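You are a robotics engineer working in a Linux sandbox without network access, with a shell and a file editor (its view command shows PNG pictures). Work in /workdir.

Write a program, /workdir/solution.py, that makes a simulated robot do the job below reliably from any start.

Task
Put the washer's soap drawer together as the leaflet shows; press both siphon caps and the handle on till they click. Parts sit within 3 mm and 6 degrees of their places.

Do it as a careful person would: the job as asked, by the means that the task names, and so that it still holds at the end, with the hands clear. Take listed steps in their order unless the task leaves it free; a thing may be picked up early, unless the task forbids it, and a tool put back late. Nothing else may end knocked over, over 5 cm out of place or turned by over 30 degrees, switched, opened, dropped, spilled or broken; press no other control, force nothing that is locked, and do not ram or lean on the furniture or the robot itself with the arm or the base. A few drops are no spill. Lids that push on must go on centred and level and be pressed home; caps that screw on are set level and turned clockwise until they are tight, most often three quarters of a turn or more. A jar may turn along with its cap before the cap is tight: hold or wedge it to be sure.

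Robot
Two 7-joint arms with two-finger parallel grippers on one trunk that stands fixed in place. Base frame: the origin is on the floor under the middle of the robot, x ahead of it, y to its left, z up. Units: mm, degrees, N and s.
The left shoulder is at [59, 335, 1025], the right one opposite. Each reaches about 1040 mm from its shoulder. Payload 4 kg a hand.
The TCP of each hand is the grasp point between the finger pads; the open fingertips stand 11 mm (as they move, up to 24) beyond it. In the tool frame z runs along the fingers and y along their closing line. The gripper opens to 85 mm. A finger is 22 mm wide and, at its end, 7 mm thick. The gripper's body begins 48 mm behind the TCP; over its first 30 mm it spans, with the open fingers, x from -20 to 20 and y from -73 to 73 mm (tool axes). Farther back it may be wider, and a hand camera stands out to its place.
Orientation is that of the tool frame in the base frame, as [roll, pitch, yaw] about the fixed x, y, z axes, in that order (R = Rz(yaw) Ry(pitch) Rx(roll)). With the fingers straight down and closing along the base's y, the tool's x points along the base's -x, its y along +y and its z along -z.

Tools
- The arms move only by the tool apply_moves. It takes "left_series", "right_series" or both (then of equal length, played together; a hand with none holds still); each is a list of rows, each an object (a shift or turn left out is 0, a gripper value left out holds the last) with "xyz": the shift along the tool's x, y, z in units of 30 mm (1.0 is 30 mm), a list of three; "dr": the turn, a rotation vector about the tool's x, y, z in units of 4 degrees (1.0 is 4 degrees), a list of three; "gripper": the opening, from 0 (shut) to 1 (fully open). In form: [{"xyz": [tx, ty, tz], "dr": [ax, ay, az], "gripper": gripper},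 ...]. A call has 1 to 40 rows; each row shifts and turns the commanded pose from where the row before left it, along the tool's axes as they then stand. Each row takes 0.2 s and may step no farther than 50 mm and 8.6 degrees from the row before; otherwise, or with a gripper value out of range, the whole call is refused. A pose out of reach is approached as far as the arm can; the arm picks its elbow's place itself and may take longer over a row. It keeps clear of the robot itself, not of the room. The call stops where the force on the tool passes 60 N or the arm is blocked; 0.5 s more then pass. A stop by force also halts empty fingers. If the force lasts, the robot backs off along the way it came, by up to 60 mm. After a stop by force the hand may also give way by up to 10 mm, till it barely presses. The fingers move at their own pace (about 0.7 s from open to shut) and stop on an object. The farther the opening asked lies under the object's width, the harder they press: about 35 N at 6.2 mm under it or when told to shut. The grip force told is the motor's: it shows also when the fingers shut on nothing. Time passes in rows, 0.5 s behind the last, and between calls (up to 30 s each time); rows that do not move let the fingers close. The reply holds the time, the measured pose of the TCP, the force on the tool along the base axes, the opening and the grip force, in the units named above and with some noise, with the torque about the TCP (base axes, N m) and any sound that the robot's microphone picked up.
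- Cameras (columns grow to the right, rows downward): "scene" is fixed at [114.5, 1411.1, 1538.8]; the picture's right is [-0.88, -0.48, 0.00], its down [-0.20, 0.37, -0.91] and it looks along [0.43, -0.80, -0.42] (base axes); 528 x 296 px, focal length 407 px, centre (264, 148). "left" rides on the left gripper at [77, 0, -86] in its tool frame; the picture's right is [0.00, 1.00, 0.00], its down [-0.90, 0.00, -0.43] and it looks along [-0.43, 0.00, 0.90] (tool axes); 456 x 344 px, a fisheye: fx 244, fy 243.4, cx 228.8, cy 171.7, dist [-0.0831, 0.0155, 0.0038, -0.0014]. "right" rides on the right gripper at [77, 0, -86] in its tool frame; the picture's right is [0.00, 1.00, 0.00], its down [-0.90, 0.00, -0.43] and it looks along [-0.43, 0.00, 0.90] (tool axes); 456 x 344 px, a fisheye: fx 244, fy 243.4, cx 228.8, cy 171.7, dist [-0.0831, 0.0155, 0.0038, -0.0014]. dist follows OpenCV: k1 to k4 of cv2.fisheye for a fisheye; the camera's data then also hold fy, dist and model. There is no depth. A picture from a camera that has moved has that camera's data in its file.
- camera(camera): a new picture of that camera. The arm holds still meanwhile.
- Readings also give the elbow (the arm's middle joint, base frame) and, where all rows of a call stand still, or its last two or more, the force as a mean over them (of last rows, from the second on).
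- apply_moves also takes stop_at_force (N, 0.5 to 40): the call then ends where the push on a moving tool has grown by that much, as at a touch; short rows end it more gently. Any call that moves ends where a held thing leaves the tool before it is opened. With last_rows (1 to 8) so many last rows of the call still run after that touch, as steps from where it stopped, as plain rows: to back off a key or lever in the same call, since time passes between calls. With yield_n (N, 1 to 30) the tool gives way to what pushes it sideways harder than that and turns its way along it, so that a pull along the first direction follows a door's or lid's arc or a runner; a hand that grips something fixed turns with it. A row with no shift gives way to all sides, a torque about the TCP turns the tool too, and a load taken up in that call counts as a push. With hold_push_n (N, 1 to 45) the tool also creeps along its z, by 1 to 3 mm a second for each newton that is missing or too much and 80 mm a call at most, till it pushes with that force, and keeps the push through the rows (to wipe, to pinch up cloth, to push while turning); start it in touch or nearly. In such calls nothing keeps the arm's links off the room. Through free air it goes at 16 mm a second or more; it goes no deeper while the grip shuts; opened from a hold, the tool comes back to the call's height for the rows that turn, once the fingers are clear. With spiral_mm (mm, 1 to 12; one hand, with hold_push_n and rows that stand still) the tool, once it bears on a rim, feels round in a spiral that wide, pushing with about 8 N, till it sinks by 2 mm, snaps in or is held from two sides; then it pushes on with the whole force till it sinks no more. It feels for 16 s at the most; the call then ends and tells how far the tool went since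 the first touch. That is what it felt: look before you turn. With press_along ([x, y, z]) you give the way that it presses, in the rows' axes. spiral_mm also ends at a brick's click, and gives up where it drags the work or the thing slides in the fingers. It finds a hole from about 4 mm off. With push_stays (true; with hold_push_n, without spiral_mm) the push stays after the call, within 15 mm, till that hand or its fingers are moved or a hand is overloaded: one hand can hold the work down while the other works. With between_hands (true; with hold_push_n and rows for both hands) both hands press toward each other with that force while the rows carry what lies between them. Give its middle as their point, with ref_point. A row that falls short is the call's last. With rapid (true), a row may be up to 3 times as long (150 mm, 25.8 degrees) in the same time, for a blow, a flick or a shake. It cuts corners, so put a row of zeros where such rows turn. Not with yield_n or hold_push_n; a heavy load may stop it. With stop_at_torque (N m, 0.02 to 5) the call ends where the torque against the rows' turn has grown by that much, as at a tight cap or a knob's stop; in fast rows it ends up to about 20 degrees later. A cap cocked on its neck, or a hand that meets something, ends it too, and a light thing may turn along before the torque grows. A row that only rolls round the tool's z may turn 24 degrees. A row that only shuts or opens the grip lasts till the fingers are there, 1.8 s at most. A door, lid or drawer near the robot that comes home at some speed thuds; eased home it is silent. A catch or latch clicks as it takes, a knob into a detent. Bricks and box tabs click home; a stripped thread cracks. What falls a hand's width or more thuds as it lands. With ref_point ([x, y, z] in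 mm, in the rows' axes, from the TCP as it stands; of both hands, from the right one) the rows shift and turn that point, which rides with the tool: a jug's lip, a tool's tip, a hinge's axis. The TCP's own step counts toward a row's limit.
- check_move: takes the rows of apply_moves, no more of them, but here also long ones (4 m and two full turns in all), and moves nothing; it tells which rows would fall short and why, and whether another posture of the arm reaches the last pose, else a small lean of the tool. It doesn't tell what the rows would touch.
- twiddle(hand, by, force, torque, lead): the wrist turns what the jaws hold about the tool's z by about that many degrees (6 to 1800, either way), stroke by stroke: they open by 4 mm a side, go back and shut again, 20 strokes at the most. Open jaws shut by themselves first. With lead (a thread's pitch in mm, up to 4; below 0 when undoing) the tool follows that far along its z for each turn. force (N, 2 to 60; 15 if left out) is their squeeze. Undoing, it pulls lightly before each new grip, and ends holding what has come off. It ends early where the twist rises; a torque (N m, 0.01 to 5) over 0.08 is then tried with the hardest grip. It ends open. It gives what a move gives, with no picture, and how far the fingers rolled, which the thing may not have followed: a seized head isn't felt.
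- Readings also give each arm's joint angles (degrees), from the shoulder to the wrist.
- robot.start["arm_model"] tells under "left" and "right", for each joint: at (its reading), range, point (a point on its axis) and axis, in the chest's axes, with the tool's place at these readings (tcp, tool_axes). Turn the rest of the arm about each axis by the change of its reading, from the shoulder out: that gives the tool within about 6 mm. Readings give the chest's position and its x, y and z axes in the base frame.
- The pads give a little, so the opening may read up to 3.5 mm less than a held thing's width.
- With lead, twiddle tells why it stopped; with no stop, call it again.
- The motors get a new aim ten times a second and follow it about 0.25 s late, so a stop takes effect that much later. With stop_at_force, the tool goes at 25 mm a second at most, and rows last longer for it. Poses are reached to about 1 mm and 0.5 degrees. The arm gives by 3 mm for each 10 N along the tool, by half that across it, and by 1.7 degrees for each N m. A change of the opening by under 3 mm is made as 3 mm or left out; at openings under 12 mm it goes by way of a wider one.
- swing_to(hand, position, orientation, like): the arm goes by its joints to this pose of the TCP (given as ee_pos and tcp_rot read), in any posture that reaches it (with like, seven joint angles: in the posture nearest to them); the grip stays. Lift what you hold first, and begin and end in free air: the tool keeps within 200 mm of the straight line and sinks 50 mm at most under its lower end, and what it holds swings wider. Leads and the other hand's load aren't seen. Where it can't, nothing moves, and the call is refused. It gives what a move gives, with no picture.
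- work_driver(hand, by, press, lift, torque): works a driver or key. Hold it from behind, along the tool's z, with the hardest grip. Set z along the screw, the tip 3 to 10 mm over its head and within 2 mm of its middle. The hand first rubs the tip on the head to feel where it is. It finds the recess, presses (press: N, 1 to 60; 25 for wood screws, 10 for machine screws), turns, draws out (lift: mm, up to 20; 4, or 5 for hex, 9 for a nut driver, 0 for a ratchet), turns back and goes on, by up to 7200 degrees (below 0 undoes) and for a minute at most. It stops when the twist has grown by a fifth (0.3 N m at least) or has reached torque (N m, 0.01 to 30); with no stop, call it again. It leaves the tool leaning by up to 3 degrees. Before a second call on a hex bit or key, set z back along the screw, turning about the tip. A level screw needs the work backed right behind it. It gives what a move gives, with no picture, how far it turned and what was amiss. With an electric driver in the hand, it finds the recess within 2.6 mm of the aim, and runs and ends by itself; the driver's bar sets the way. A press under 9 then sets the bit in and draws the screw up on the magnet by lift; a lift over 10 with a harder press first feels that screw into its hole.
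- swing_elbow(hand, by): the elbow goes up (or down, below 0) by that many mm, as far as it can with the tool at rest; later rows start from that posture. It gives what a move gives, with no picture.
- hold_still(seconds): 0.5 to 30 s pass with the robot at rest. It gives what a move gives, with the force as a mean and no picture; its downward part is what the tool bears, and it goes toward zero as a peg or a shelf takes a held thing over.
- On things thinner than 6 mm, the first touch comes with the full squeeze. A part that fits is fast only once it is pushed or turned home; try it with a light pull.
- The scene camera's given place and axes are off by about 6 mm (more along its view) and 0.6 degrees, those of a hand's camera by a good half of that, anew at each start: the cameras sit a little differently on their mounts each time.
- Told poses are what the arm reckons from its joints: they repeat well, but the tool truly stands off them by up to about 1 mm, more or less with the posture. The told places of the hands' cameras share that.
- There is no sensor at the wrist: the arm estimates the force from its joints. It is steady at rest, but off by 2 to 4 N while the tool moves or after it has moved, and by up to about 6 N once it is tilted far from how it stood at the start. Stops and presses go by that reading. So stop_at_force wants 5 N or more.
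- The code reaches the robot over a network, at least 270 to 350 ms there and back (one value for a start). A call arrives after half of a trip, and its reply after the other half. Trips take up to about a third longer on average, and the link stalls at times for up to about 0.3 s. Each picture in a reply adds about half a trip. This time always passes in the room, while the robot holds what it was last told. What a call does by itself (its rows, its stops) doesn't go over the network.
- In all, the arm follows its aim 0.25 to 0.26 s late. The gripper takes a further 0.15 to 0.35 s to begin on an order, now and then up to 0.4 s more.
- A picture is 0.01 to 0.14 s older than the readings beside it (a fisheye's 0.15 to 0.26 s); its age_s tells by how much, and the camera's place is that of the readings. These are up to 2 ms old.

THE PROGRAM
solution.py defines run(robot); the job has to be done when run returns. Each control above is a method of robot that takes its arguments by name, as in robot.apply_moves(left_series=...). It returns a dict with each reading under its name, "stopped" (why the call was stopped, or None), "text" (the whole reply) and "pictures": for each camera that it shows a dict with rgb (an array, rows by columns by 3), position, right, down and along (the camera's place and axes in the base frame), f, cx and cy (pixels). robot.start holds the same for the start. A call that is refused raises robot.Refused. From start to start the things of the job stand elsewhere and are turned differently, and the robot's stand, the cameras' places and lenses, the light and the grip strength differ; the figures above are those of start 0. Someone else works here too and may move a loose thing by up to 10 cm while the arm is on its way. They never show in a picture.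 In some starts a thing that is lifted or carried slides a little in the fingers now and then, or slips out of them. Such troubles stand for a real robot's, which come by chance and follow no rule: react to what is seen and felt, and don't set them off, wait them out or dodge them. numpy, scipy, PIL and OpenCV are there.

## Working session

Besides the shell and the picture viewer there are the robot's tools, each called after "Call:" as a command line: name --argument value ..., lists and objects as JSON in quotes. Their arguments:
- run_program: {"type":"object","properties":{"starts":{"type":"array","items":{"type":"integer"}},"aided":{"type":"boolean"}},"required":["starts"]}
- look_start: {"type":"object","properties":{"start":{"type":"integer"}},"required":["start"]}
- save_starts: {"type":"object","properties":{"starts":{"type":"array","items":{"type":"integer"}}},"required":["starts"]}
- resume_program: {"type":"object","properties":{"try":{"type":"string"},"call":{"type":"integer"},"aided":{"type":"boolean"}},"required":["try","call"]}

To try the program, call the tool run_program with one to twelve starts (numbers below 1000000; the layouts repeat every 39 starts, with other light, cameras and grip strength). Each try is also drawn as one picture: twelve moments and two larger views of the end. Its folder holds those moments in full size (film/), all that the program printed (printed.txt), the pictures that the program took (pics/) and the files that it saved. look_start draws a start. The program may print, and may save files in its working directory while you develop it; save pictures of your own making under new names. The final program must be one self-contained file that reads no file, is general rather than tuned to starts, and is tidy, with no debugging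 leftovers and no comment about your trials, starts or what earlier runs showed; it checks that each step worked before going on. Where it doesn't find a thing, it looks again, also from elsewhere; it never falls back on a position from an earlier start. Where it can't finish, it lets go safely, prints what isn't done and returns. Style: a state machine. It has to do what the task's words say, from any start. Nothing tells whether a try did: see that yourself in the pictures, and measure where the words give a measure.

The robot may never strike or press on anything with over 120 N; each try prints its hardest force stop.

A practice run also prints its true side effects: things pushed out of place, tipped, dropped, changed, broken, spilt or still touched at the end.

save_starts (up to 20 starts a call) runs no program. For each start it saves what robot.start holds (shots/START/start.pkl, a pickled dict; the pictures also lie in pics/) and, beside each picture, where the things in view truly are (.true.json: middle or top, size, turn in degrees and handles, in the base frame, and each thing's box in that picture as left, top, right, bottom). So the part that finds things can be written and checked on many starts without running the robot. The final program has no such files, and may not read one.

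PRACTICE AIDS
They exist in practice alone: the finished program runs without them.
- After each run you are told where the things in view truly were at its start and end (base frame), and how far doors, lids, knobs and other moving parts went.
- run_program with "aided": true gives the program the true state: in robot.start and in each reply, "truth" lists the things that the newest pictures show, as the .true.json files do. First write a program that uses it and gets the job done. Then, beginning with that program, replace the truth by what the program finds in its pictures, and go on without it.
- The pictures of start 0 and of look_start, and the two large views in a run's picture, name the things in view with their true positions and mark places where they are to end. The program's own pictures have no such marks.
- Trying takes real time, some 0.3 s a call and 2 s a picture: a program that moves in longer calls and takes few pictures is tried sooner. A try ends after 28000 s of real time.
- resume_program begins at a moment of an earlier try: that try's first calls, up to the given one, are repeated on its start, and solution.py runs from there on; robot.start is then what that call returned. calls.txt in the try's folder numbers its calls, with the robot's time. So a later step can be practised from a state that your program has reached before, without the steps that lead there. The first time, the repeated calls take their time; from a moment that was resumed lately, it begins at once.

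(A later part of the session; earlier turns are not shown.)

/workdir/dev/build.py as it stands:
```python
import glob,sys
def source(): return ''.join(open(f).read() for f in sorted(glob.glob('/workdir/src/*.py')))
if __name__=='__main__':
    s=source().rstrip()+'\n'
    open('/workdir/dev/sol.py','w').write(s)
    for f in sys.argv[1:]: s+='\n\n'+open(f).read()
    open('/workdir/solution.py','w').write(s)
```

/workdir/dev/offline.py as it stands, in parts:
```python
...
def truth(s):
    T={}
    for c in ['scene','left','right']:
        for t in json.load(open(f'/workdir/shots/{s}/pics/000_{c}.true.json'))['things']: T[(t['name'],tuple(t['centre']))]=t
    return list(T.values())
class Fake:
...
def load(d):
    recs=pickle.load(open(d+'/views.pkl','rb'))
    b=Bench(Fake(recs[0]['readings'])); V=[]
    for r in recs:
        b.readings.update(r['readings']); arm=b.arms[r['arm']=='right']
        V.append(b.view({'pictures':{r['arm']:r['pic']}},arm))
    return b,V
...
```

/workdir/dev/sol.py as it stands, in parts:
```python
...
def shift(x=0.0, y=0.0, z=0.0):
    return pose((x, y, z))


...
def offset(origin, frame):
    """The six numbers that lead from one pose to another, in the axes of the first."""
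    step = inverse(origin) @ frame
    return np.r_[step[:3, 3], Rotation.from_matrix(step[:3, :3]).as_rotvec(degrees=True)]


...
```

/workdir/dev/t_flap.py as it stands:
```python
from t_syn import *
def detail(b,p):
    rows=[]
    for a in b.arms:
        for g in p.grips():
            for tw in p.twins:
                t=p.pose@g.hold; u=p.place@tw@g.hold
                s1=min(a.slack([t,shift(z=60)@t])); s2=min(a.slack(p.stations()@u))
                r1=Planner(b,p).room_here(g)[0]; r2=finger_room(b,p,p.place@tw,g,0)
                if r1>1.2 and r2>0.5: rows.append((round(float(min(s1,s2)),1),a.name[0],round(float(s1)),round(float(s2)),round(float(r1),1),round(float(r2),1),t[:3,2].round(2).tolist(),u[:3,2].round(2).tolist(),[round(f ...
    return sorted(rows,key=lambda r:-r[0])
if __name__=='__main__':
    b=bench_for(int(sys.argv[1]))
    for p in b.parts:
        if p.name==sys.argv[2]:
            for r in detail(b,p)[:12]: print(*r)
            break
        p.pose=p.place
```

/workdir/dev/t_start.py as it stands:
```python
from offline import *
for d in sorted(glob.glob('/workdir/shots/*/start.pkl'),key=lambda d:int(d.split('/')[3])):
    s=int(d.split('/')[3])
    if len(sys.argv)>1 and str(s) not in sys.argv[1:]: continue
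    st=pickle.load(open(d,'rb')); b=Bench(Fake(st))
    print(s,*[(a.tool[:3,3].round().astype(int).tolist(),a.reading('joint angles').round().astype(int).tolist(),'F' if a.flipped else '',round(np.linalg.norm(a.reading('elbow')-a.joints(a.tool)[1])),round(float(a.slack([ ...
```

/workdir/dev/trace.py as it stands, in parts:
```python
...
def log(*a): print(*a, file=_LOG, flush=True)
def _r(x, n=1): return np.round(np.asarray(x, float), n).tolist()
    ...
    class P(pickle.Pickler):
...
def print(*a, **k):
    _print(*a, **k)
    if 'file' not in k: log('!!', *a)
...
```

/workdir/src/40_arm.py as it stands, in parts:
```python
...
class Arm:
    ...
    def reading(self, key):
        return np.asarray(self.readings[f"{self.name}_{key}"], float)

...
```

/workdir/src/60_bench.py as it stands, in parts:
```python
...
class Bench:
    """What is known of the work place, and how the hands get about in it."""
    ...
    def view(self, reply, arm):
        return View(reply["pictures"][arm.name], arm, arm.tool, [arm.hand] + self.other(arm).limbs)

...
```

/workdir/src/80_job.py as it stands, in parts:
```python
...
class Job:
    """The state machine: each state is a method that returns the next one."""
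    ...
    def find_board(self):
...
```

```bash
cd /workdir/dev; export OMP_NUM_THREADS=1 OPENBLAS_NUM_THREADS=1; for s in 0 3 8; do echo $s; python3 t_flap.py $s "gel flap" | head -8; done; for r in $(ls ../runs | grep -E "start(0|33|39|72|78|390|3|15|42|54|393|8|47|86|398|125|132|81|93)$"); do [ -f ../runs/$r/log.txt ] && echo $r $(grep "choose_grip \[gel" -A1 ../runs/$r/log.txt | grep plan | cut -c1-90); done
```

```text
0
3.4 l 7 3 8.0 8.0 [0.57, 0.0, -0.82] [0.57, 0.0, -0.82] [702, 42, 56, 114] [577, 31, 39, 136]
3.4 l 7 3 8.0 8.0 [0.57, 0.0, -0.82] [0.57, 0.0, -0.82] [702, 42, 56, -66] [577, 31, 39, -44]
-0.2 r 1 0 8.0 8.0 [0.5, 0.0, -0.87] [0.5, 0.0, -0.87] [514, 52, 21, -119] [724, 24, 76, -136]
-0.2 r 1 0 8.0 8.0 [0.5, 0.0, -0.87] [0.5, 0.0, -0.87] [514, 52, 21, 61] [724, 24, 76, 44]
-2.0 r -2 11 8.0 8.0 [0.57, 0.0, -0.82] [0.57, 0.0, -0.82] [489, 80, 18, -90] [702, 29, 64, -129]
-2.0 r -2 11 8.0 8.0 [0.57, 0.0, -0.82] [0.57, 0.0, -0.82] [489, 80, 18, 90] [702, 29, 64, 51]
-2.3 l -2 7 8.0 8.0 [0.5, 0.0, -0.87] [0.5, 0.0, -0.87] [720, 34, 64, 123] [603, 24, 46, 144]
-2.3 l -2 7 8.0 8.0 [0.5, 0.0, -0.87] [0.5, 0.0, -0.87] [720, 34, 64, -57] [603, 24, 46, -36]
3
4.6 r 5 14 8.0 8.0 [0.41, 0.0, -0.91] [0.41, 0.0, -0.91] [528, 26, 25, 26] [696, 18, 70, 37]
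4.1 r 12 4 8.0 8.0 [0.34, 0.0, -0.94] [0.34, 0.0, -0.94] [551, 20, 32, 20] [716, 15, 79, 34]
3.8 r 12 4 8.0 8.0 [0.34, 0.0, -0.94] [0.34, 0.0, -0.94] [550, 20, 32, 20] [716, 15, 80, 34]
-0.5 r -1 19 8.0 8.0 [0.45, 0.0, -0.89] [0.45, 0.0, -0.89] [512, 34, 19, -146] [681, 21, 64, -139]
-0.5 r -1 21 8.0 8.0 [0.45, 0.0, -0.89] [0.45, 0.0, -0.89] [512, 34, 19, 34] [681, 21, 64, 41]
-1.1 r -1 14 8.0 8.0 [0.41, 0.0, -0.91] [0.41, 0.0, -0.91] [528, 26, 25, -154] [696, 18, 70, -143]
-5.1 r -5 19 8.0 8.0 [0.5, 0.0, -0.87] [0.5, 0.0, -0.87] [495, 47, 15, -133] [666, 25, 59, -136]
-5.1 r -5 19 8.0 8.0 [0.5, 0.0, -0.87] [0.5, 0.0, -0.87] [495, 47, 15, 47] [666, 25, 59, 44]
8
1.7 r 2 8 8.0 8.0 [0.45, 0.0, -0.89] [0.45, 0.0, -0.89] [518, 38, 22, -137] [708, 21, 71, -139]
1.7 r 2 8 8.0 8.0 [0.45, 0.0, -0.89] [0.45, 0.0, -0.89] [518, 38, 22, 43] [708, 21, 71, 41]
0.7 r 6 1 8.0 8.0 [0.41, 0.0, -0.91] [0.41, 0.0, -0.91] [535, 30, 26, -146] [723, 18, 79, -142]
0.7 r 6 1 8.0 8.0 [0.41, 0.0, -0.91] [0.41, 0.0, -0.91] [535, 30, 26, 34] [723, 18, 79, 38]
-2.2 r -2 15 8.0 8.0 [0.5, 0.0, -0.87] [0.5, 0.0, -0.87] [502, 51, 18, -124] [694, 24, 65, -135]
-2.2 r -2 15 8.0 8.0 [0.5, 0.0, -0.87] [0.5, 0.0, -0.87] [502, 51, 18, 56] [694, 24, 65, 45]
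-5.5 r -5 20 8.0 8.0 [0.57, 0.0, -0.82] [0.57, 0.0, -0.82] [476, 86, 15, -89] [671, 31, 57, -128]
-5.5 r -5 20 8.0 8.0 [0.57, 0.0, -0.82] [0.57, 0.0, -0.82] [476, 86, 15, 91] [671, 31, 57, 52]
014_start8
015_start8 plan left pass w 4 tilts [60.0, 48.0] slack [10.0, 37.0] room [8.0, 8.0] to [-105.0, -14
016_start8
017_start8
018_start8
019_start8
020_start8
021_start8
022_start0 plan right final w 4 tilts [30.0, 30.0] slack [2.0, 26.0] room [8.0, 8.0] to [90.0, 19.0
022_start3 plan right final w 4 tilts [20.0, 20.0] slack [12.0, 32.0] room [8.0, 8.0] to [89.0, 21.
023_start0
024_start0
025_start0
026_start0
027_start0
031_start0
032_start0
035_start0
036_start15 plan right final w 4 tilts [20.0, 20.0] slack [12.0, 32.0] room [8.0, 8.0] to [89.0, 21.
036_start8 plan left pass w 4 tilts [60.0, 48.0] slack [9.0, 37.0] room [7.9, 8.0] to [-105.0, -142
039_start3 plan right final w 4 tilts [20.0, 20.0] slack [11.0, 33.0] room [8.0, 8.0] to [89.0, 20.
042_start47 plan left pass w 4 tilts [60.0, 48.0] slack [11.0, 37.0] room [8.0, 8.0] to [-105.0, -14
042_start54 plan right final w 4 tilts [20.0, 20.0] slack [12.0, 33.0] room [8.0, 8.0] to [89.0, 20.
043_start39 plan left final w 4 tilts [30.0, 30.0] slack [4.0, 7.0] room [8.0, 8.0] to [89.0, 19.0,
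043_start42 plan right final w 4 tilts [20.0, 20.0] slack [12.0, 33.0] room [8.0, 8.0] to [89.0, 20.
044_start78 plan right final w 4 tilts [30.0, 30.0] slack [2.0, 25.0] room [8.0, 8.0] to [89.0, 19.0
044_start81
045_start86 plan right shift w 0 tilts [15.0, 15.0] slack [23.0, 25.0] room [8.0, 8.0] to [35.0, -29 plan right final w 4 tilts [30.0, 30.0] slack [1.0, 25.0] room [8.0, 8.0] to [88.0, 21.0
045_start93 plan right final w 4 tilts [20.0, 20.0] slack [11.0, 32.0] room [8.0, 8.0] to [89.0, 21.
046_start125
046_start132
055_start72 plan left final w 4 tilts [30.0, 30.0] slack [4.0, 7.0] room [8.0, 8.0] to [89.0, 19.0,
061_start398 plan right shift w 0 tilts [15.0, 15.0] slack [22.0, 25.0] room [8.0, 8.0] to [35.0, -29 plan right shift w 0 tilts [15.0, 15.0] slack [23.0, 25.0] room [8.0, 8.0] to [34.0, -29 plan right final w 4 tilts [30.0, 30.0] slack [2.0, 25.0] room [8.0, 8.0] to [89.0, 20.0
```

```bash
cd /workdir/dev; export OMP_NUM_THREADS=1 OPENBLAS_NUM_THREADS=1; ls ../shots | sort -n | tr '\n' ' '; echo; python3 t_start.py $(seq 1000 1059) | cut -c1-220 | head -70; cat t_board.py
```

```text
0 1 2 3 4 5 6 7 8 9 10 11 12 13 14 15 16 17 18 19 20 21 22 23 24 25 26 27 28 29 30 31 32 33 34 35 36 37 38 397 1000 1001 1002 1003 1004 1005 1006 1007 1008 1009 1010 1011 1012 1013 1014 1015 1016 1017 1018 1019 1020 1021 1022 1023 1024 1025 1026 1027 1028 1029 1030 1031 1032 1033 1034 1035 1036 1037 1038 1039 1040 1041 1042 1043 1044 1045 1046 1047 1048 1049 1050 1051 1052 1053 1054 1055 1056 1057 1058 1059 
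1000 ([431, 161, 1100], [-3, 16, -38, 81, 10, 86, 146], '', 21, 10, 148) ([469, -274, 1046], [-38, 32, -76, 88, 32, 84, 141], '', 137, -6, -164)
1001 ([441, 130, 1069], [6, 19, -31, 82, 10, 82, 143], '', 17, 13, 145) ([398, -231, 1107], [-41, 18, -77, 88, 18, 88, 144], '', 70, 2, -156)
1002 ([441, 129, 1108], [1, 20, -41, 75, 13, 89, 140], '', 35, 12, 146) ([499, -376, 1084], [35, 26, 66, 80, -24, 89, -151], 'F', 160, -21, -179)
1003 ([453, 81, 1069], [19, 23, -20, 75, 8, 83, 141], '', 6, 17, 141) ([498, -381, 1036], [29, 24, 54, 87, -20, 79, -154], 'F', 140, -21, -179)
1004 ([419, 192, 1080], [-5, 13, -33, 88, 7, 81, 152], '', 4, 7, 151) ([506, -198, 1014], [-14, 31, -50, 82, 24, 78, 143], '', 79, 2, -156)
1005 ([535, 99, 1003], [9, 35, -31, 70, 17, 79, 141], '', 41, 10, 148) ([534, -412, 1039], [23, 31, 56, 78, -25, 84, -148], '', 152, -19, 177)
1006 ([376, 11, 1096], [47, 19, 3, 75, -1, 87, 136], '', 35, 24, 128) ([520, -351, 1013], [-41, 39, -71, 83, 37, 83, 150], '', 148, -17, -175)
1007 ([455, 62, 1082], [18, 25, -27, 70, 11, 87, 137], '', 22, 18, 140) ([424, -341, 1099], [118, -37, 77, 91, 36, 97, 140], 'F', 199, -16, -174)
1008 ([426, 174, 1068], [-2, 15, -32, 88, 8, 80, 149], '', 8, 9, 149) ([504, -202, 1044], [-14, 29, -49, 79, 21, 82, 146], '', 70, 1, -157)
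1009 ([454, 76, 1070], [21, 23, -18, 74, 7, 84, 141], '', 3, 17, 141) ([547, -336, 1008], [30, 32, 53, 81, -26, 79, -157], 'F', 151, -15, -173)
1010 ([538, 80, 1033], [12, 36, -31, 63, 18, 85, 140], '', 41, 11, 147) ([462, -285, 1077], [-41, 32, -80, 84, 31, 90, 142], '', 141, -8, -166)
1011 ([450, 92, 1096], [17, 22, -22, 72, 8, 88, 142], '', 8, 16, 142) ([450, -305, 1068], [-47, 34, -87, 88, 34, 90, 141], '', 163, -10, -168)
1012 ([516, 272, 1021], [-33, 42, -77, 82, 40, 87, 138], '', 166, -7, 165) ([438, -142, 1103], [4, 18, -31, 78, 9, 87, 145], '', 15, 12, -146)
1013 ([504, 204, 1048], [-10, 27, -42, 79, 18, 81, 149], '', 52, 1, 157) ([507, -197, 1006], [-14, 31, -50, 83, 24, 76, 142], '', 79, 2, -156)
1014 ([486, 243, 1058], [-4, 19, -21, 83, 7, 80, 162], '', 1, -3, 161) ([494, -228, 1047], [-26, 33, -67, 82, 30, 85, 140], '', 117, -1, -159)
1015 ([375, 34, 1033], [39, 18, -5, 87, 2, 75, 135], '', 26, 29, 129) ([463, -426, 1043], [30, 22, 62, 91, -19, 79, -146], '', 147, -17, 175)
1016 ([542, 43, 1107], [23, 38, -21, 43, 13, 101, 143], '', 19, 10, 145) ([554, -376, 1017], [24, 32, 51, 78, -25, 81, -154], 'F', 146, -20, -178)
1017 ([453, 79, 1025], [16, 25, -26, 81, 11, 76, 138], '', 19, 18, 140) ([450, -304, 1084], [-47, 32, -84, 86, 32, 91, 144], '', 147, -10, -168)
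1018 ([444, 118, 1077], [10, 20, -28, 79, 9, 83, 143], '', 15, 14, 144) ([481, -252, 1052], [-32, 34, -74, 84, 32, 86, 139], '', 137, -4, -162)
1019 ([521, 156, 1012], [4, 29, -27, 77, 13, 77, 148], '', 28, 6, 152) ([456, -297, 1057], [-45, 35, -85, 89, 35, 88, 139], '', 167, -9, -167)
1020 ([483, 250, 1078], [-4, 18, -21, 80, 6, 83, 164], '', 2, -4, 162) ([403, -221, 1102], [-38, 19, -75, 88, 18, 87, 142], '', 76, 4, -154)
1021 ([452, 84, 1050], [18, 23, -21, 78, 8, 80, 141], '', 6, 17, 141) ([489, -393, 1005], [27, 24, 52, 92, -19, 73, -152], 'F', 138, -22, -180)
1022 ([442, 125, 1061], [-1, 22, -43, 82, 15, 82, 138], '', 45, 13, 145) ([468, -277, 1039], [-40, 37, -82, 89, 37, 86, 136], '', 167, -6, -164)
1023 ([375, 25, 1040], [38, 19, -8, 85, 3, 76, 134], '', 20, 29, 129) ([453, -394, 1054], [40, 21, 70, 92, -20, 81, -148], '', 157, -21, 179)
1024 ([541, 56, 1068], [20, 36, -22, 54, 13, 92, 143], '', 21, 13, 145) ([434, -451, 1084], [25, 15, 58, 88, -13, 84, -147], '', 116, -12, 170)
1025 ([444, 121, 1054], [6, 21, -32, 83, 11, 80, 141], '', 23, 14, 144) ([470, -272, 1042], [-37, 32, -75, 88, 31, 84, 141], '', 134, -6, -164)
1026 ([504, 204, 1035], [-22, 36, -68, 80, 33, 85, 135], '', 129, 1, 157) ([500, -213, 1005], [-19, 32, -56, 85, 27, 77, 141], '', 95, 1, -157)
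1027 ([443, 122, 1042], [9, 20, -27, 85, 10, 77, 143], '', 13, 14, 144) ([483, -250, 1018], [-31, 33, -69, 88, 31, 80, 140], '', 127, -3, -161)
1028 ([376, -16, 1039], [49, 22, 3, 80, -1, 78, 134], '', 37, 32, 125) ([469, -416, 1064], [28, 20, 57, 87, -17, 82, -150], '', 131, -18, 176)
1029 ([446, 114, 1051], [1, 24, -43, 82, 16, 80, 136], '', 48, 15, 143) ([461, -289, 1046], [-42, 32, -78, 89, 32, 84, 143], '', 139, -8, -166)
1030 ([426, 173, 1074], [-1, 15, -32, 87, 8, 81, 149], '', 8, 9, 149) ([484, -246, 1033], [-30, 33, -70, 86, 31, 82, 140], '', 126, -3, -161)
1031 ([539, 68, 1101], [19, 35, -22, 49, 13, 97, 144], '', 21, 11, 147) ([436, -323, 1084], [-52, 33, -90, 88, 33, 92, 144], '', 163, -13, -171)
1032 ([437, 143, 1096], [6, 17, -28, 79, 8, 86, 146], '', 9, 11, 147) ([492, -232, 1050], [-24, 29, -60, 82, 25, 83, 144], '', 93, -2, -160)
1033 ([376, 4, 1035], [43, 21, -4, 83, 2, 76, 133], '', 25, 31, 127) ([509, -502, 1047], [10, 29, 52, 77, -22, 84, -140], '', 138, -8, 166)
1034 ([449, 100, 1062], [14, 22, -25, 79, 9, 82, 141], '', 14, 16, 142) ([478, -260, 1013], [-34, 34, -71, 90, 32, 79, 140], '', 133, -4, -162)
1035 ([428, 168, 1098], [-3, 15, -36, 82, 9, 85, 147], '', 16, 9, 149) ([451, -303, 1087], [-46, 31, -83, 85, 31, 91, 144], '', 143, -10, -168)
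1036 ([376, 18, 1055], [40, 19, -6, 82, 2, 79, 134], '', 22, 30, 128) ([454, -433, 1037], [35, 26, 74, 93, -25, 80, -138], '', 183, -16, 174)
1037 ([512, 182, 1024], [-6, 29, -38, 79, 18, 78, 147], '', 49, 3, 155) ([480, -255, 1005], [-32, 35, -70, 91, 33, 78, 138], '', 135, -3, -161)
1038 ([525, 140, 1027], [6, 30, -28, 73, 14, 80, 147], '', 29, 7, 151) ([466, -280, 1011], [-41, 40, -84, 93, 40, 84, 133], '', 186, -6, -164)
1039 ([516, 169, 1028], [3, 27, -26, 77, 12, 78, 151], '', 22, 4, 154) ([446, -310, 1077], [-49, 33, -87, 88, 33, 90, 142], '', 159, -11, -169)
1040 ([511, 184, 1031], [-6, 28, -38, 78, 17, 79, 148], '', 46, 3, 155) ([496, -222, 1047], [-23, 32, -63, 81, 28, 84, 141], '', 108, -1, -159)
1041 ([530, 120, 1007], [5, 34, -34, 73, 18, 79, 142], '', 46, 9, 149) ([458, -293, 1079], [-44, 32, -82, 85, 32, 90, 143], '', 145, -9, -167)
1042 ([445, 117, 1034], [7, 22, -31, 85, 11, 76, 141], '', 22, 14, 144) ([464, -281, 1046], [-41, 36, -83, 88, 36, 87, 138], '', 165, -7, -165)
1043 ([504, 203, 1042], [-14, 29, -49, 79, 22, 82, 145], '', 72, 1, 157) ([483, -250, 1052], [-28, 28, -61, 84, 25, 83, 146], '', 92, -4, -162)
1044 ([538, 80, 1033], [14, 35, -26, 63, 15, 85, 142], '', 30, 11, 147) ([465, -420, 1025], [24, 20, 51, 93, -16, 75, -150], '', 126, -18, 176)
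1045 ([542, 35, 1105], [24, 39, -21, 42, 13, 101, 142], '', 20, 10, 144) ([450, -306, 1087], [-47, 31, -84, 85, 31, 91, 144], '', 145, -11, -169)
1046 ([374, 30, 1059], [26, 19, -25, 82, 8, 80, 129], '', 10, 29, 129) ([505, -394, 1039], [32, 29, 66, 85, -27, 83, -146], '', 175, -21, 179)
1047 ([503, 205, 1027], [-8, 26, -36, 82, 16, 77, 151], '', 40, 1, 157) ([407, -213, 1084], [-35, 20, -74, 90, 20, 84, 140], '', 81, 5, -153)
1048 ([444, 119, 1076], [7, 21, -32, 79, 11, 84, 141], '', 23, 14, 144) ([413, -353, 1084], [115, -38, 75, 95, 37, 95, 140], 'F', 208, -17, -175)
1049 ([440, 132, 1076], [-2, 21, -44, 81, 15, 84, 139], '', 42, 13, 145) ([486, -335, 1030], [-44, 33, -71, 88, 31, 82, 151], '', 127, -15, -173)
1050 ([453, 77, 1046], [20, 23, -19, 78, 7, 80, 141], '', 4, 18, 140) ([461, -288, 1059], [-42, 35, -83, 87, 34, 88, 140], '', 159, -8, -166)
1051 ([438, 139, 1107], [7, 17, -28, 77, 8, 88, 146], '', 10, 12, 146) ([416, -196, 1098], [-25, 18, -63, 85, 16, 86, 142], '', 58, 6, -152)
1052 ([480, 256, 1058], [141, -45, 84, 87, 45, 97, 127], 'F', 217, -4, 162) ([506, -198, 1017], [-16, 32, -55, 82, 27, 79, 141], '', 93, 2, -156)
1053 ([437, 143, 1072], [9, 17, -24, 83, 7, 81, 147], '', 3, 12, 146) ([482, -251, 1056], [-32, 34, -75, 83, 33, 87, 139], '', 140, -4, -162)
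1054 ([541, 54, 1091], [23, 36, -16, 49, 10, 96, 145], '', 11, 12, 146) ([472, -413, 1019], [24, 21, 50, 93, -16, 74, -151], '', 127, -19, 177)
1055 ([538, 80, 1033], [14, 35, -26, 63, 15, 85, 142], '', 31, 11, 147) ([442, -317, 1110], [-50, 28, -84, 83, 28, 93, 149], '', 130, -12, -170)
1056 ([527, 131, 1025], [0, 34, -42, 72, 22, 82, 140], '', 64, 8, 150) ([478, -258, 1078], [-34, 34, -78, 81, 33, 91, 139], '', 145, -5, -163)
1057 ([528, 130, 1000], [3, 34, -36, 75, 20, 77, 141], '', 53, 8, 150) ([450, -306, 1076], [-47, 33, -86, 87, 33, 90, 142], '', 156, -11, -169)
1058 ([442, 127, 1094], [7, 19, -30, 77, 10, 86, 143], '', 17, 13, 145) ([462, -286, 1019], [-41, 34, -77, 93, 34, 80, 140], '', 147, -7, -165)
1059 ([490, 236, 1071], [-27, 32, -68, 79, 29, 88, 141], '', 116, -2, 160) ([508, -193, 1025], [-12, 30, -47, 80, 22, 79, 144], '', 70, 2, -156)
import build,time,pickle,json
exec(build.source())
class A:
    def __init__(s,n): s.name=n; s.mount=np.zeros(6); s.white=np.full(3,210.,np.float32)
def truth(s):
    T={}
    for c in ['scene','left','right']:
        for t in json.load(open(f'/workdir/shots/{s}/pics/000_{c}.true.json'))['things']: T[(t['name'],tuple(t['centre']))]=t
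    return list(T.values())
for s in range(29):
    st=pickle.load(open(f'../shots/{s}/start.pkl','rb'))
    hands=[Body(hand_shape(85),pose(st[h+'_ee_pos'],Rotation.from_euler('xyz',st[h+'_tcp_rot'],degrees=True).as_matrix())) for h in('left','right')]
    V=[View(st['pictures'][h],A(h),hands) for h in('left','right')]
    t=time.time(); B=find_board(V); t1=time.time()
    c=[t for t in truth(s) if 'board' in t['name']][0]['centre']; T=shift(c[0],c[1],750)
    b=Body(BOARD,B); sh=Body(SHELL,B@SHELL_STANDS)
    fit_edges(V,{b:np.array([10,10,10,.01,.01,3])},[],[sh],reaches=(8,6,4,3,2),mounts=True)
    print(s,offset(T,B).round(1),offset(T,b.pose).round(1),round(t1-t,2),round(time.time()-t1,2),support(V,b,[sh]), [V[0].rgb.shape, V[0].focal.round(), V[0].centre])
```

```bash
cd /workdir/dev; export OMP_NUM_THREADS=1 OPENBLAS_NUM_THREADS=1; cat x_stop.py; cat > t_board2.py <<'E'
from offline import *
from multiprocessing import Pool
def one(s):
    st=pickle.load(open(f'../shots/{s}/start.pkl','rb')); b=Bench(Fake(st))
    V=[b.view(st,a) for a in b.arms]; B=find_board(V)
    c=[t for t in truth(s) if 'board' in t['name']][0]['centre']; T=shift(c[0],c[1],750)
    return s,c[:2],None if B is None else offset(T,B).round()[[0,1,2,5]]
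if __name__=='__main__':
    with Pool(2) as P: A=P.map(one,range(1000,1060))
    for a in A:
        if a[2] is None or np.abs(a[2]).max()>14: print(*a)
    E=np.array([a[2] for a in A if a[2] is not None]); print(np.abs(E).max(0),E.std(0))
E
time python3 t_board2.py
```

```text
_done = Job.done
def done(self):
    _done(self); return self.finish
Job.done = done
1018 [528.0, 50.0] [  0.  -6. -20.   0.]
[ 8. 12. 20.  0.] [3.1303177  3.87928974 5.43650214 0.        ]
real	0m46.425s
user	1m22.325s
sys	0m6.334s
```

```bash
cd /workdir/dev; cat > x_open.py <<'E'
_stock = Job.take_stock
def take_stock(self):
    _stock(self); log('joints', [_r(a.reading('joint angles'), 0) for a in self.bench.arms]); return self.finish
Job.take_stock = take_stock
E
python3 build.py trace.py x_open.py
```

```text
(no output)
```

Call:
run_program --starts '[1002,1003,1005,1007,1009,1016,1021,1023,1033,1036,1048,1052]' --aided true

```text
start 1002: the program ran to its end; ended at 145 s after 44 calls; force stops 0; side effects: none; picture: runs/062_start1002/film.png
truly, at the start (base frame, mm): long divider middle [428.0, -20.0, 785.0], turned -90.0 degrees; short divider middle [613.0, -210.0, 784.0], turned -90.0 degrees; gel flap middle [613.0, -290.0, 784.0], turned -90.0 degrees; sieve middle [513.0, -210.0, 784.0], turned -90.0 degrees; short divider middle [513.0, -290.0, 784.0], turned -90.0 degrees; softener cover middle [449.0, 195.0, 763.0], turned 68.0 degrees; front panel middle [578.0, 300.0, 790.0], turned 180.0 degrees; siphon cap middle [467.0, -367.0, 751.0], turned -31.0 degrees; siphon cap middle [426.0, -252.0, 761.0], turned -16.0 degrees; drawer handle middle [637.0, 210.0, 767.0], turned -117.0 degrees; soap drawer shell middle [583.0, -16.0,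 778.0], turned -90.0 degrees; soap drawer job board middle [528.0, 0.0, 752.0], turned -90.0 degrees
truly, at the end (base frame, mm): long divider middle [428.0, -20.0, 785.0], turned -90.0 degrees; short divider middle [613.0, -210.0, 784.0], turned -90.0 degrees; gel flap middle [613.0, -290.0, 784.0], turned -90.0 degrees; sieve middle [513.0, -210.0, 784.0], turned -90.0 degrees; short divider middle [513.0, -290.0, 784.0], turned -90.0 degrees; softener cover middle [449.0, 195.0, 763.0], turned 68.0 degrees; front panel middle [578.0, 300.0, 790.0], turned 180.0 degrees; siphon cap middle [467.0, -367.0, 751.0], turned -31.0 degrees; siphon cap middle [426.0, -252.0, 761.0], turned -16.0 degrees; drawer handle middle [637.0, 210.0, 767.0], turned -117.0 degrees
Not done: siphon cap, siphon cap, long divider, short divider, short divider, sieve, gel flap, softener cover, front panel, handle

start 1003: the program ran to its end; ended at 140 s after 43 calls; force stops 0; side effects: none; picture: runs/062_start1003/film.png
truly, at the start (base frame, mm): long divider middle [428.0, -20.0, 785.0], turned -90.0 degrees; short divider middle [613.0, -210.0, 784.0], turned -90.0 degrees; gel flap middle [613.0, -290.0, 784.0], turned -90.0 degrees; sieve middle [513.0, -210.0, 784.0], turned -90.0 degrees; short divider middle [513.0, -290.0, 784.0], turned -90.0 degrees; softener cover middle [433.0, 226.0, 763.0], turned -90.0 degrees; front panel middle [578.0, 300.0, 790.0], turned 180.0 degrees; siphon cap middle [513.0, -373.0, 751.0], turned -47.0 degrees; siphon cap middle [598.0, -330.0, 761.0], turned 20.0 degrees; drawer handle middle [561.0, 230.0, 761.0], turned -174.0 degrees; soap drawer shell middle [583.0, -16.0, 778.0], turned -90.0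 degrees; soap drawer job board middle [528.0, 0.0, 752.0], turned -90.0 degrees; soap drawer leaflet middle [792.0, -2.0, 873.0], turned -91.0 degrees
truly, at the end (base frame, mm): long divider middle [428.0, -20.0, 785.0], turned -90.0 degrees; short divider middle [613.0, -210.0, 784.0], turned -90.0 degrees; gel flap middle [613.0, -290.0, 784.0], turned -90.0 degrees; sieve middle [513.0, -210.0, 784.0], turned -90.0 degrees; short divider middle [513.0, -290.0, 784.0], turned -90.0 degrees; softener cover middle [433.0, 226.0, 763.0], turned -90.0 degrees; front panel middle [578.0, 300.0, 790.0], turned 180.0 degrees; siphon cap middle [513.0, -373.0, 751.0], turned -47.0 degrees; siphon cap middle [598.0, -330.0, 761.0], turned 20.0 degrees; drawer handle middle [561.0, 230.0, 761.0], turned -174.0 degrees
Not done: siphon cap, siphon cap, long divider, short divider, short divider, sieve, gel flap, softener cover, front panel, handle

start 1005: the program ran to its end; ended at 125 s after 42 calls; force stops 0; side effects: none; picture: runs/062_start1005/film.png
truly, at the start (base frame, mm): long divider middle [528.0, -70.0, 785.0], turned -90.0 degrees; short divider middle [713.0, -260.0, 784.0], turned -90.0 degrees; gel flap middle [713.0, -340.0, 784.0], turned -90.0 degrees; sieve middle [613.0, -260.0, 784.0], turned -90.0 degrees; short divider middle [613.0, -340.0, 784.0], turned -90.0 degrees; softener cover middle [547.0, 149.0, 763.0], turned -47.0 degrees; front panel middle [678.0, 250.0, 790.0], turned 180.0 degrees; siphon cap middle [799.0, -277.0, 751.0], turned 50.0 degrees; siphon cap middle [532.0, -368.0, 761.0], turned 57.0 degrees; drawer handle middle [536.0, 300.0, 756.0], turned -57.0 degrees; soap drawer job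 board middle [628.0, -50.0, 752.0], turned -90.0 degrees; soap drawer shell middle [683.0, -66.0, 778.0], turned -90.0 degrees; soap drawer leaflet middle [884.0, -46.0, 873.0], turned -90.0 degrees
truly, at the end (base frame, mm): long divider middle [528.0, -70.0, 785.0], turned -90.0 degrees; short divider middle [713.0, -260.0, 784.0], turned -90.0 degrees; gel flap middle [713.0, -340.0, 784.0], turned -90.0 degrees; sieve middle [613.0, -260.0, 784.0], turned -90.0 degrees; short divider middle [613.0, -340.0, 784.0], turned -90.0 degrees; softener cover middle [547.0, 149.0, 763.0], turned -47.0 degrees; front panel middle [678.0, 250.0, 790.0], turned 180.0 degrees; siphon cap middle [799.0, -277.0, 751.0], turned 50.0 degrees; siphon cap middle [532.0, -368.0, 761.0], turned 57.0 degrees; drawer handle middle [536.0, 300.0, 756.0], turned -57.0 degrees
Not done: siphon cap, siphon cap, long divider, short divider, short divider, sieve, gel flap, softener cover, front panel, handle

start 1007: the program ran to its end; ended at 142 s after 42 calls; force stops 0; side effects: none; picture: runs/062_start1007/film.png
truly, at the start (base frame, mm): long divider middle [378.0, -120.0, 785.0], turned -90.0 degrees; short divider middle [563.0, -310.0, 784.0], turned -90.0 degrees; gel flap middle [563.0, -390.0, 784.0], turned -90.0 degrees; sieve middle [463.0, -310.0, 784.0], turned -90.0 degrees; short divider middle [463.0, -390.0, 784.0], turned -90.0 degrees; softener cover middle [375.0, 64.0, 763.0], turned 169.0 degrees; front panel middle [528.0, 200.0, 790.0], turned 180.0 degrees; siphon cap middle [680.0, -400.0, 751.0], turned -152.0 degrees; siphon cap middle [370.0, -262.0, 761.0], turned -22.0 degrees; drawer handle middle [428.0, -90.0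, 758.0], turned 86.0 degrees; soap drawer shell middle [533.0, -116.0, 778.0], turned -90.0 degrees; soap drawer job board middle [478.0, -100.0, 752.0], turned -90.0 degrees; soap drawer leaflet middle [735.0, -100.0, 873.0], turned -90.0 degrees
truly, at the end (base frame, mm): long divider middle [378.0, -120.0, 785.0], turned -90.0 degrees; short divider middle [563.0, -310.0, 784.0], turned -90.0 degrees; gel flap middle [563.0, -390.0, 784.0], turned -90.0 degrees; sieve middle [463.0, -310.0, 784.0], turned -90.0 degrees; short divider middle [463.0, -390.0, 784.0], turned -90.0 degrees; softener cover middle [375.0, 64.0, 763.0], turned 169.0 degrees; front panel middle [528.0, 200.0, 790.0], turned 180.0 degrees; siphon cap middle [680.0, -400.0, 751.0], turned -152.0 degrees; siphon cap middle [370.0, -262.0, 761.0], turned -22.0 degrees; drawer handle middle [428.0, -90.0, 758.0], turned 86.0 degrees
Not done: siphon cap, siphon cap, long divider, short divider, short divider, sieve, gel flap, softener cover, front panel, handle

start 1009: the program ran to its end; ended at 139 s after 43 calls; force stops 0; side effects: none; picture: runs/062_start1009/film.png
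truly, at the start (base frame, mm): long divider middle [428.0, -70.0, 785.0], turned -90.0 degrees; short divider middle [613.0, -260.0, 784.0], turned -90.0 degrees; gel flap middle [613.0, -340.0, 784.0], turned -90.0 degrees; sieve middle [513.0, -260.0, 784.0], turned -90.0 degrees; short divider middle [513.0, -340.0, 784.0], turned -90.0 degrees; softener cover middle [418.0, 271.0, 763.0], turned 78.0 degrees; front panel middle [578.0, 250.0, 790.0], turned 180.0 degrees; siphon cap middle [539.0, -418.0, 751.0], turned -61.0 degrees; siphon cap middle [553.0, -233.0, 761.0], turned 38.0 degrees; drawer handle middle [504.0, 156.0, 758.0], turned -130.0 degrees; soap drawer shell middle [583.0, -66.0, 778.0], turned -90.0 degrees; soap drawer job board middle [528.0, -50.0, 752.0], turned -90.0 degrees; soap drawer leaflet middle [786.0, -31.0, 873.0], turned -89.0 degrees
truly, at the end (base frame, mm): long divider middle [428.0, -70.0, 785.0], turned -90.0 degrees; short divider middle [613.0, -260.0, 784.0], turned -90.0 degrees; gel flap middle [613.0, -340.0, 784.0], turned -90.0 degrees; sieve middle [513.0, -260.0, 784.0], turned -90.0 degrees; short divider middle [513.0, -340.0, 784.0], turned -90.0 degrees; softener cover middle [418.0, 271.0, 763.0], turned 78.0 degrees; front panel middle [578.0, 250.0, 790.0], turned 180.0 degrees; siphon cap middle [539.0, -418.0, 751.0], turned -61.0 degrees; siphon cap middle [553.0, -233.0, 761.0], turned 38.0 degrees; drawer handle middle [504.0, 156.0, 758.0], turned -130.0 degrees
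Not done: siphon cap, siphon cap, long divider, short divider, short divider, sieve, gel flap, softener cover, front panel, handle

start 1016: the program ran to its end; ended at 138 s after 43 calls; force stops 0; side effects: none; picture: runs/062_start1016/film.png
truly, at the start (base frame, mm): long divider middle [528.0, -70.0, 785.0], turned -90.0 degrees; short divider middle [713.0, -260.0, 784.0], turned -90.0 degrees; gel flap middle [713.0, -340.0, 784.0], turned -90.0 degrees; sieve middle [613.0, -260.0, 784.0], turned -90.0 degrees; short divider middle [613.0, -340.0, 784.0], turned -90.0 degrees; softener cover middle [533.0, 176.0, 763.0], turned -90.0 degrees; front panel middle [678.0, 250.0, 790.0], turned 180.0 degrees; siphon cap middle [560.0, -289.0, 761.0], turned -13.0 degrees; siphon cap middle [498.0, -422.0, 751.0], turned -52.0 degrees; drawer handle middle [729.0, 304.0, 753.0], turned -13.0 degrees; soap drawer shell middle [683.0, -66.0, 778.0], turned -90.0 degrees; soap drawer job board middle [628.0, -50.0, 752.0], turned -90.0 degrees; soap drawer leaflet middle [885.0, -50.0, 873.0], turned -90.0 degrees
truly, at the end (base frame, mm): long divider middle [528.0, -70.0, 785.0], turned -90.0 degrees; short divider middle [713.0, -260.0, 784.0], turned -90.0 degrees; gel flap middle [713.0, -340.0, 784.0], turned -90.0 degrees; sieve middle [613.0, -260.0, 784.0], turned -90.0 degrees; short divider middle [613.0, -340.0, 784.0], turned -90.0 degrees; softener cover middle [533.0, 176.0, 763.0], turned -90.0 degrees; front panel middle [678.0, 250.0, 790.0], turned 180.0 degrees; siphon cap middle [560.0, -289.0, 761.0], turned -13.0 degrees; siphon cap middle [498.0, -422.0, 751.0], turned -52.0 degrees; drawer handle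 middle [729.0, 304.0, 753.0], turned -13.0 degrees
Not done: siphon cap, siphon cap, long divider, short divider, short divider, sieve, gel flap, softener cover, front panel, handle

start 1021: the program ran to its end; ended at 139 s after 43 calls; force stops 0; side effects: none; picture: runs/062_start1021/film.png
truly, at the start (base frame, mm): long divider middle [478.0, -70.0, 785.0], turned -90.0 degrees; short divider middle [663.0, -260.0, 784.0], turned -90.0 degrees; gel flap middle [663.0, -340.0, 784.0], turned -90.0 degrees; sieve middle [563.0, -260.0, 784.0], turned -90.0 degrees; short divider middle [563.0, -340.0, 784.0], turned -90.0 degrees; softener cover middle [521.0, 134.0, 763.0], turned 103.0 degrees; front panel middle [628.0, 250.0, 790.0], turned 180.0 degrees; siphon cap middle [599.0, -420.0, 751.0], turned -110.0 degrees; siphon cap middle [691.0, -413.0, 751.0], turned -9.0 degrees; drawer handle middle [525.0, -64.0, 758.0], turned -100.0 degrees; soap drawer job board middle [578.0, -50.0, 752.0], turned -90.0 degrees; soap drawer shell middle [633.0, -66.0, 778.0], turned -90.0 degrees
truly, at the end (base frame, mm): long divider middle [478.0, -70.0, 785.0], turned -90.0 degrees; short divider middle [663.0, -260.0, 784.0], turned -90.0 degrees; gel flap middle [663.0, -340.0, 784.0], turned -90.0 degrees; sieve middle [563.0, -260.0, 784.0], turned -90.0 degrees; short divider middle [563.0, -340.0, 784.0], turned -90.0 degrees; softener cover middle [521.0, 134.0, 763.0], turned 103.0 degrees; front panel middle [628.0, 250.0, 790.0], turned 180.0 degrees; siphon cap middle [599.0, -420.0, 751.0], turned -110.0 degrees; siphon cap middle [691.0, -413.0, 751.0], turned -9.0 degrees; drawer handle middle [525.0, -64.0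, 758.0], turned -100.0 degrees
Not done: siphon cap, siphon cap, long divider, short divider, short divider, sieve, gel flap, softener cover, front panel, handle

start 1023: the program ran to its end; ended at 128 s after 42 calls; force stops 0; side effects: none; picture: runs/062_start1023/film.png
truly, at the start (base frame, mm): long divider middle [528.0, -120.0, 785.0], turned -90.0 degrees; short divider middle [713.0, -310.0, 784.0], turned -90.0 degrees; gel flap middle [713.0, -390.0, 784.0], turned -90.0 degrees; sieve middle [613.0, -310.0, 784.0], turned -90.0 degrees; short divider middle [613.0, -390.0, 784.0], turned -90.0 degrees; softener cover middle [532.0, 183.0, 763.0], turned 177.0 degrees; front panel middle [678.0, 200.0, 790.0], turned 180.0 degrees; siphon cap middle [687.0, -423.0, 761.0], turned 16.0 degrees; siphon cap middle [723.0, -358.0, 761.0], turned -159.0 degrees; drawer handle middle [716.0, 71.0, 758.0], turned 178.0 degrees; soap drawer job board middle [628.0, -100.0, 752.0], turned -90.0 degrees; soap drawer shell middle [683.0, -116.0, 778.0], turned -90.0 degrees
truly, at the end (base frame, mm): long divider middle [528.0, -120.0, 785.0], turned -90.0 degrees; short divider middle [713.0, -310.0, 784.0], turned -90.0 degrees; gel flap middle [713.0, -390.0, 784.0], turned -90.0 degrees; sieve middle [613.0, -310.0, 784.0], turned -90.0 degrees; short divider middle [613.0, -390.0, 784.0], turned -90.0 degrees; softener cover middle [532.0, 183.0, 763.0], turned 177.0 degrees; front panel middle [678.0, 200.0, 790.0], turned 180.0 degrees; siphon cap middle [687.0, -423.0, 761.0], turned 16.0 degrees; siphon cap middle [723.0, -358.0, 761.0], turned -159.0 degrees; drawer handle middle [716.0, 71.0, 758.0], turned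 178.0 degrees
Not done: siphon cap, siphon cap, long divider, short divider, short divider, sieve, gel flap, softener cover, front panel, handle

start 1033: the program ran to its end; ended at 131 s after 44 calls; force stops 0; side effects: none; picture: runs/062_start1033/film.png
truly, at the start (base frame, mm): long divider middle [478.0, -120.0, 785.0], turned -90.0 degrees; short divider middle [663.0, -310.0, 784.0], turned -90.0 degrees; gel flap middle [663.0, -390.0, 784.0], turned -90.0 degrees; sieve middle [563.0, -310.0, 784.0], turned -90.0 degrees; short divider middle [563.0, -390.0, 784.0], turned -90.0 degrees; softener cover middle [516.0, 81.0, 763.0], turned -124.0 degrees; front panel middle [628.0, 200.0, 790.0], turned 180.0 degrees; siphon cap middle [510.0, -473.0, 751.0], turned -134.0 degrees; siphon cap middle [573.0, -466.0, 751.0], turned -149.0 degrees; drawer handle middle [482.0, 202.0, 758.0], turned 115.0 degrees; soap drawer job board middle [578.0, -100.0, 752.0], turned -90.0 degrees; soap drawer shell middle [633.0, -116.0, 778.0], turned -90.0 degrees
truly, at the end (base frame, mm): long divider middle [478.0, -120.0, 785.0], turned -90.0 degrees; short divider middle [663.0, -310.0, 784.0], turned -90.0 degrees; gel flap middle [663.0, -390.0, 784.0], turned -90.0 degrees; sieve middle [563.0, -310.0, 784.0], turned -90.0 degrees; short divider middle [563.0, -390.0, 784.0], turned -90.0 degrees; softener cover middle [516.0, 81.0, 763.0], turned -124.0 degrees; front panel middle [628.0, 200.0, 790.0], turned 180.0 degrees; siphon cap middle [510.0, -473.0, 751.0], turned -134.0 degrees; siphon cap middle [573.0, -466.0, 751.0], turned -149.0 degrees; drawer handle middle [482.0, 202.0, 758.0], turned 115.0 degrees
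Not done: siphon cap, siphon cap, long divider, short divider, short divider, sieve, gel flap, softener cover, front panel, handle

start 1036: the program ran to its end; ended at 135 s after 42 calls; force stops 0; side effects: none; picture: runs/062_start1036/film.png
truly, at the start (base frame, mm): long divider middle [378.0, -70.0, 785.0], turned -90.0 degrees; short divider middle [563.0, -260.0, 784.0], turned -90.0 degrees; gel flap middle [563.0, -340.0, 784.0], turned -90.0 degrees; sieve middle [463.0, -260.0, 784.0], turned -90.0 degrees; short divider middle [463.0, -340.0, 784.0], turned -90.0 degrees; softener cover middle [378.0, 100.0, 763.0], turned 8.0 degrees; front panel middle [528.0, 250.0, 790.0], turned 180.0 degrees; siphon cap middle [553.0, -389.0, 761.0], turned -90.0 degrees; siphon cap middle [450.0, -405.0, 756.0], turned -63.0 degrees; drawer handle middle [415.0, -58.0, 758.0], turned -85.0 degrees; soap drawer job board middle [478.0, -50.0, 752.0], turned -90.0 degrees; soap drawer shell middle [533.0, -66.0, 778.0], turned -90.0 degrees; soap drawer leaflet middle [735.0, -50.0, 873.0], turned -90.0 degrees
truly, at the end (base frame, mm): long divider middle [378.0, -70.0, 785.0], turned -90.0 degrees; short divider middle [563.0, -260.0, 784.0], turned -90.0 degrees; gel flap middle [563.0, -340.0, 784.0], turned -90.0 degrees; sieve middle [463.0, -260.0, 784.0], turned -90.0 degrees; short divider middle [463.0, -340.0, 784.0], turned -90.0 degrees; softener cover middle [378.0, 100.0, 763.0], turned 8.0 degrees; front panel middle [528.0, 250.0, 790.0], turned 180.0 degrees; siphon cap middle [553.0, -389.0, 761.0], turned -90.0 degrees; siphon cap middle [450.0, -405.0, 756.0], turned -63.0 degrees; drawer handle middle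 [415.0, -58.0, 758.0], turned -85.0 degrees
Not done: siphon cap, siphon cap, long divider, short divider, short divider, sieve, gel flap, softener cover, front panel, handle

start 1048: the program ran to its end; ended at 137 s after 42 calls; force stops 0; side effects: none; picture: runs/062_start1048/film.png
truly, at the start (base frame, mm): long divider middle [428.0, -70.0, 785.0], turned -90.0 degrees; short divider middle [613.0, -260.0, 784.0], turned -90.0 degrees; gel flap middle [613.0, -340.0, 784.0], turned -90.0 degrees; sieve middle [513.0, -260.0, 784.0], turned -90.0 degrees; short divider middle [513.0, -340.0, 784.0], turned -90.0 degrees; softener cover middle [418.0, 271.0, 763.0], turned 78.0 degrees; front panel middle [578.0, 250.0, 790.0], turned 180.0 degrees; siphon cap middle [539.0, -418.0, 751.0], turned -61.0 degrees; siphon cap middle [553.0, -233.0, 761.0], turned 38.0 degrees; drawer handle middle [504.0, 156.0, 758.0], turned -130.0 degrees; soap drawer shell middle [583.0, -66.0, 778.0], turned -90.0 degrees; soap drawer job board middle [528.0, -50.0, 752.0], turned -90.0 degrees; soap drawer leaflet middle [786.0, -31.0, 873.0], turned -89.0 degrees
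truly, at the end (base frame, mm): long divider middle [428.0, -70.0, 785.0], turned -90.0 degrees; short divider middle [613.0, -260.0, 784.0], turned -90.0 degrees; gel flap middle [613.0, -340.0, 784.0], turned -90.0 degrees; sieve middle [513.0, -260.0, 784.0], turned -90.0 degrees; short divider middle [513.0, -340.0, 784.0], turned -90.0 degrees; softener cover middle [418.0, 271.0, 763.0], turned 78.0 degrees; front panel middle [578.0, 250.0, 790.0], turned 180.0 degrees; siphon cap middle [539.0, -418.0, 751.0], turned -61.0 degrees; siphon cap middle [553.0, -233.0, 761.0], turned 38.0 degrees; drawer handle middle [504.0, 156.0, 758.0], turned -130.0 degrees
Not done: siphon cap, siphon cap, long divider, short divider, short divider, sieve, gel flap, softener cover, front panel, handle

start 1052: the program ran to its end; ended at 140 s after 43 calls; force stops 0; side effects: none; picture: runs/062_start1052/film.png
truly, at the start (base frame, mm): long divider middle [428.0, 80.0, 785.0], turned -90.0 degrees; short divider middle [613.0, -110.0, 784.0], turned -90.0 degrees; gel flap middle [613.0, -190.0, 784.0], turned -90.0 degrees; sieve middle [513.0, -110.0, 784.0], turned -90.0 degrees; short divider middle [513.0, -190.0, 784.0], turned -90.0 degrees; softener cover middle [420.0, 300.0, 763.0], turned -104.0 degrees; front panel middle [578.0, 400.0, 790.0], turned 180.0 degrees; siphon cap middle [466.0, 40.0, 761.0], turned -166.0 degrees; siphon cap middle [396.0, -71.0, 761.0], turned 41.0 degrees; drawer handle middle [652.0, 458.0, 753.0], turned -18.0 degrees; soap drawer shell middle [583.0, 84.0, 778.0], turned -90.0 degrees; soap drawer job board middle [528.0, 100.0, 752.0], turned -90.0 degrees; soap drawer leaflet middle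 [785.0, 100.0, 873.0], turned -90.0 degrees
truly, at the end (base frame, mm): long divider middle [428.0, 80.0, 785.0], turned -90.0 degrees; short divider middle [613.0, -110.0, 784.0], turned -90.0 degrees; gel flap middle [613.0, -190.0, 784.0], turned -90.0 degrees; sieve middle [513.0, -110.0, 784.0], turned -90.0 degrees; short divider middle [513.0, -190.0, 784.0], turned -90.0 degrees; softener cover middle [420.0, 300.0, 763.0], turned -104.0 degrees; front panel middle [578.0, 400.0, 790.0], turned 180.0 degrees; siphon cap middle [466.0, 40.0, 761.0], turned -166.0 degrees; siphon cap middle [396.0, -71.0, 761.0], turned 41.0 degrees; drawer handle middle [652.0, 458.0, 753.0], turned -18.0 degrees
Not done: siphon cap, siphon cap, long divider, short divider, short divider, sieve, gel flap, softener cover, front panel, handle
```

```bash
cd /workdir/dev; grep -H -E "^!!|short |joints|spot .* False" ../runs/062_*/log.txt | grep -v "Not done" | grep -v "spot short divider True" | cut -c9-220
```

```text
062_start1002/log.txt:joints [[19.0, 47.0, -39.0, 72.0, 41.0, 64.0, 116.0], [-24.0, 17.0, 11.0, 91.0, -3.0, 72.0, 65.0]]
062_start1003/log.txt:joints [[24.0, 44.0, -29.0, 71.0, 32.0, 63.0, 123.0], [-23.0, 16.0, 12.0, 90.0, -4.0, 74.0, 66.0]]
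062_start1005/log.txt:joints [[63.0, 42.0, 28.0, 98.0, 23.0, 19.0, -21.0], [-23.0, 17.0, 11.0, 91.0, -3.0, 72.0, 65.0]]
062_start1007/log.txt:joints [[36.0, 49.0, -29.0, 63.0, 34.0, 68.0, 113.0], [-26.0, 17.0, 7.0, 91.0, -2.0, 72.0, 63.0]]
062_start1009/log.txt:joints [[30.0, 48.0, -27.0, 62.0, 31.0, 67.0, 121.0], [-23.0, 16.0, 12.0, 90.0, -4.0, 74.0, 65.0]]
062_start1016/log.txt:joints [[72.0, 45.0, 36.0, 95.0, 8.0, 22.0, -43.0], [-22.0, 17.0, 13.0, 90.0, -4.0, 74.0, 66.0]]
062_start1021/log.txt:joints [[30.0, 53.0, -24.0, 52.0, 29.0, 71.0, 128.0], [-25.0, 16.0, 9.0, 90.0, -3.0, 74.0, 65.0]]
062_start1023/log.txt:joints [[73.0, 48.0, 34.0, 86.0, 7.0, 29.0, -45.0], [-25.0, 16.0, 8.0, 90.0, -2.0, 74.0, 64.0]]
062_start1033/log.txt:joints [[80.0, 45.0, 36.0, 92.0, 10.0, 29.0, -50.0], [-24.0, 16.0, 10.0, 89.0, -3.0, 75.0, 64.0]]
062_start1036/log.txt:joints [[35.0, 42.0, -20.0, 72.0, 26.0, 61.0, 119.0], [-26.0, 16.0, 7.0, 90.0, -2.0, 74.0, 64.0]]
062_start1048/log.txt:joints [[28.0, 50.0, -33.0, 62.0, 36.0, 69.0, 119.0], [-25.0, 16.0, 10.0, 90.0, -3.0, 74.0, 65.0]]
062_start1052/log.txt:joints [[3.0, 42.0, -47.0, 85.0, 43.0, 60.0, 120.0], [-26.0, 16.0, 8.0, 90.0, -2.0, 74.0, 64.0]]
```

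```bash
cd /workdir/dev; python3 build.py trace.py; cat lg
```

```text
#!/bin/bash
# lg RUN_START [pattern to start from] [width] : compact log
f=$(ls -d /workdir/runs/*$1)/log.txt
sed -n "/${2:-== find}/,\$p" $f | sed 's/head pan, tilt: \[[^]]*\]\( | \)\?//; s/\.0\([],]\)/\1/g; s/the force on the tool changed by as much as was asked.*/FORCE/; s/{.stop_at_force.: \([0-9]*\)}/s\1/' | grep -v "^== \(choose_part\|size_up\|done\|let_go\|recover\|choose_grip\|take\|set_down\|release\)" | grep -v "^   call . [0-9]* s\(10\|20\|7\) F.*[0-9]  *$" | grep -v "^   call . [0-9]*  F.*[0-9]  *$" | cut -c1-${3:-200}
```

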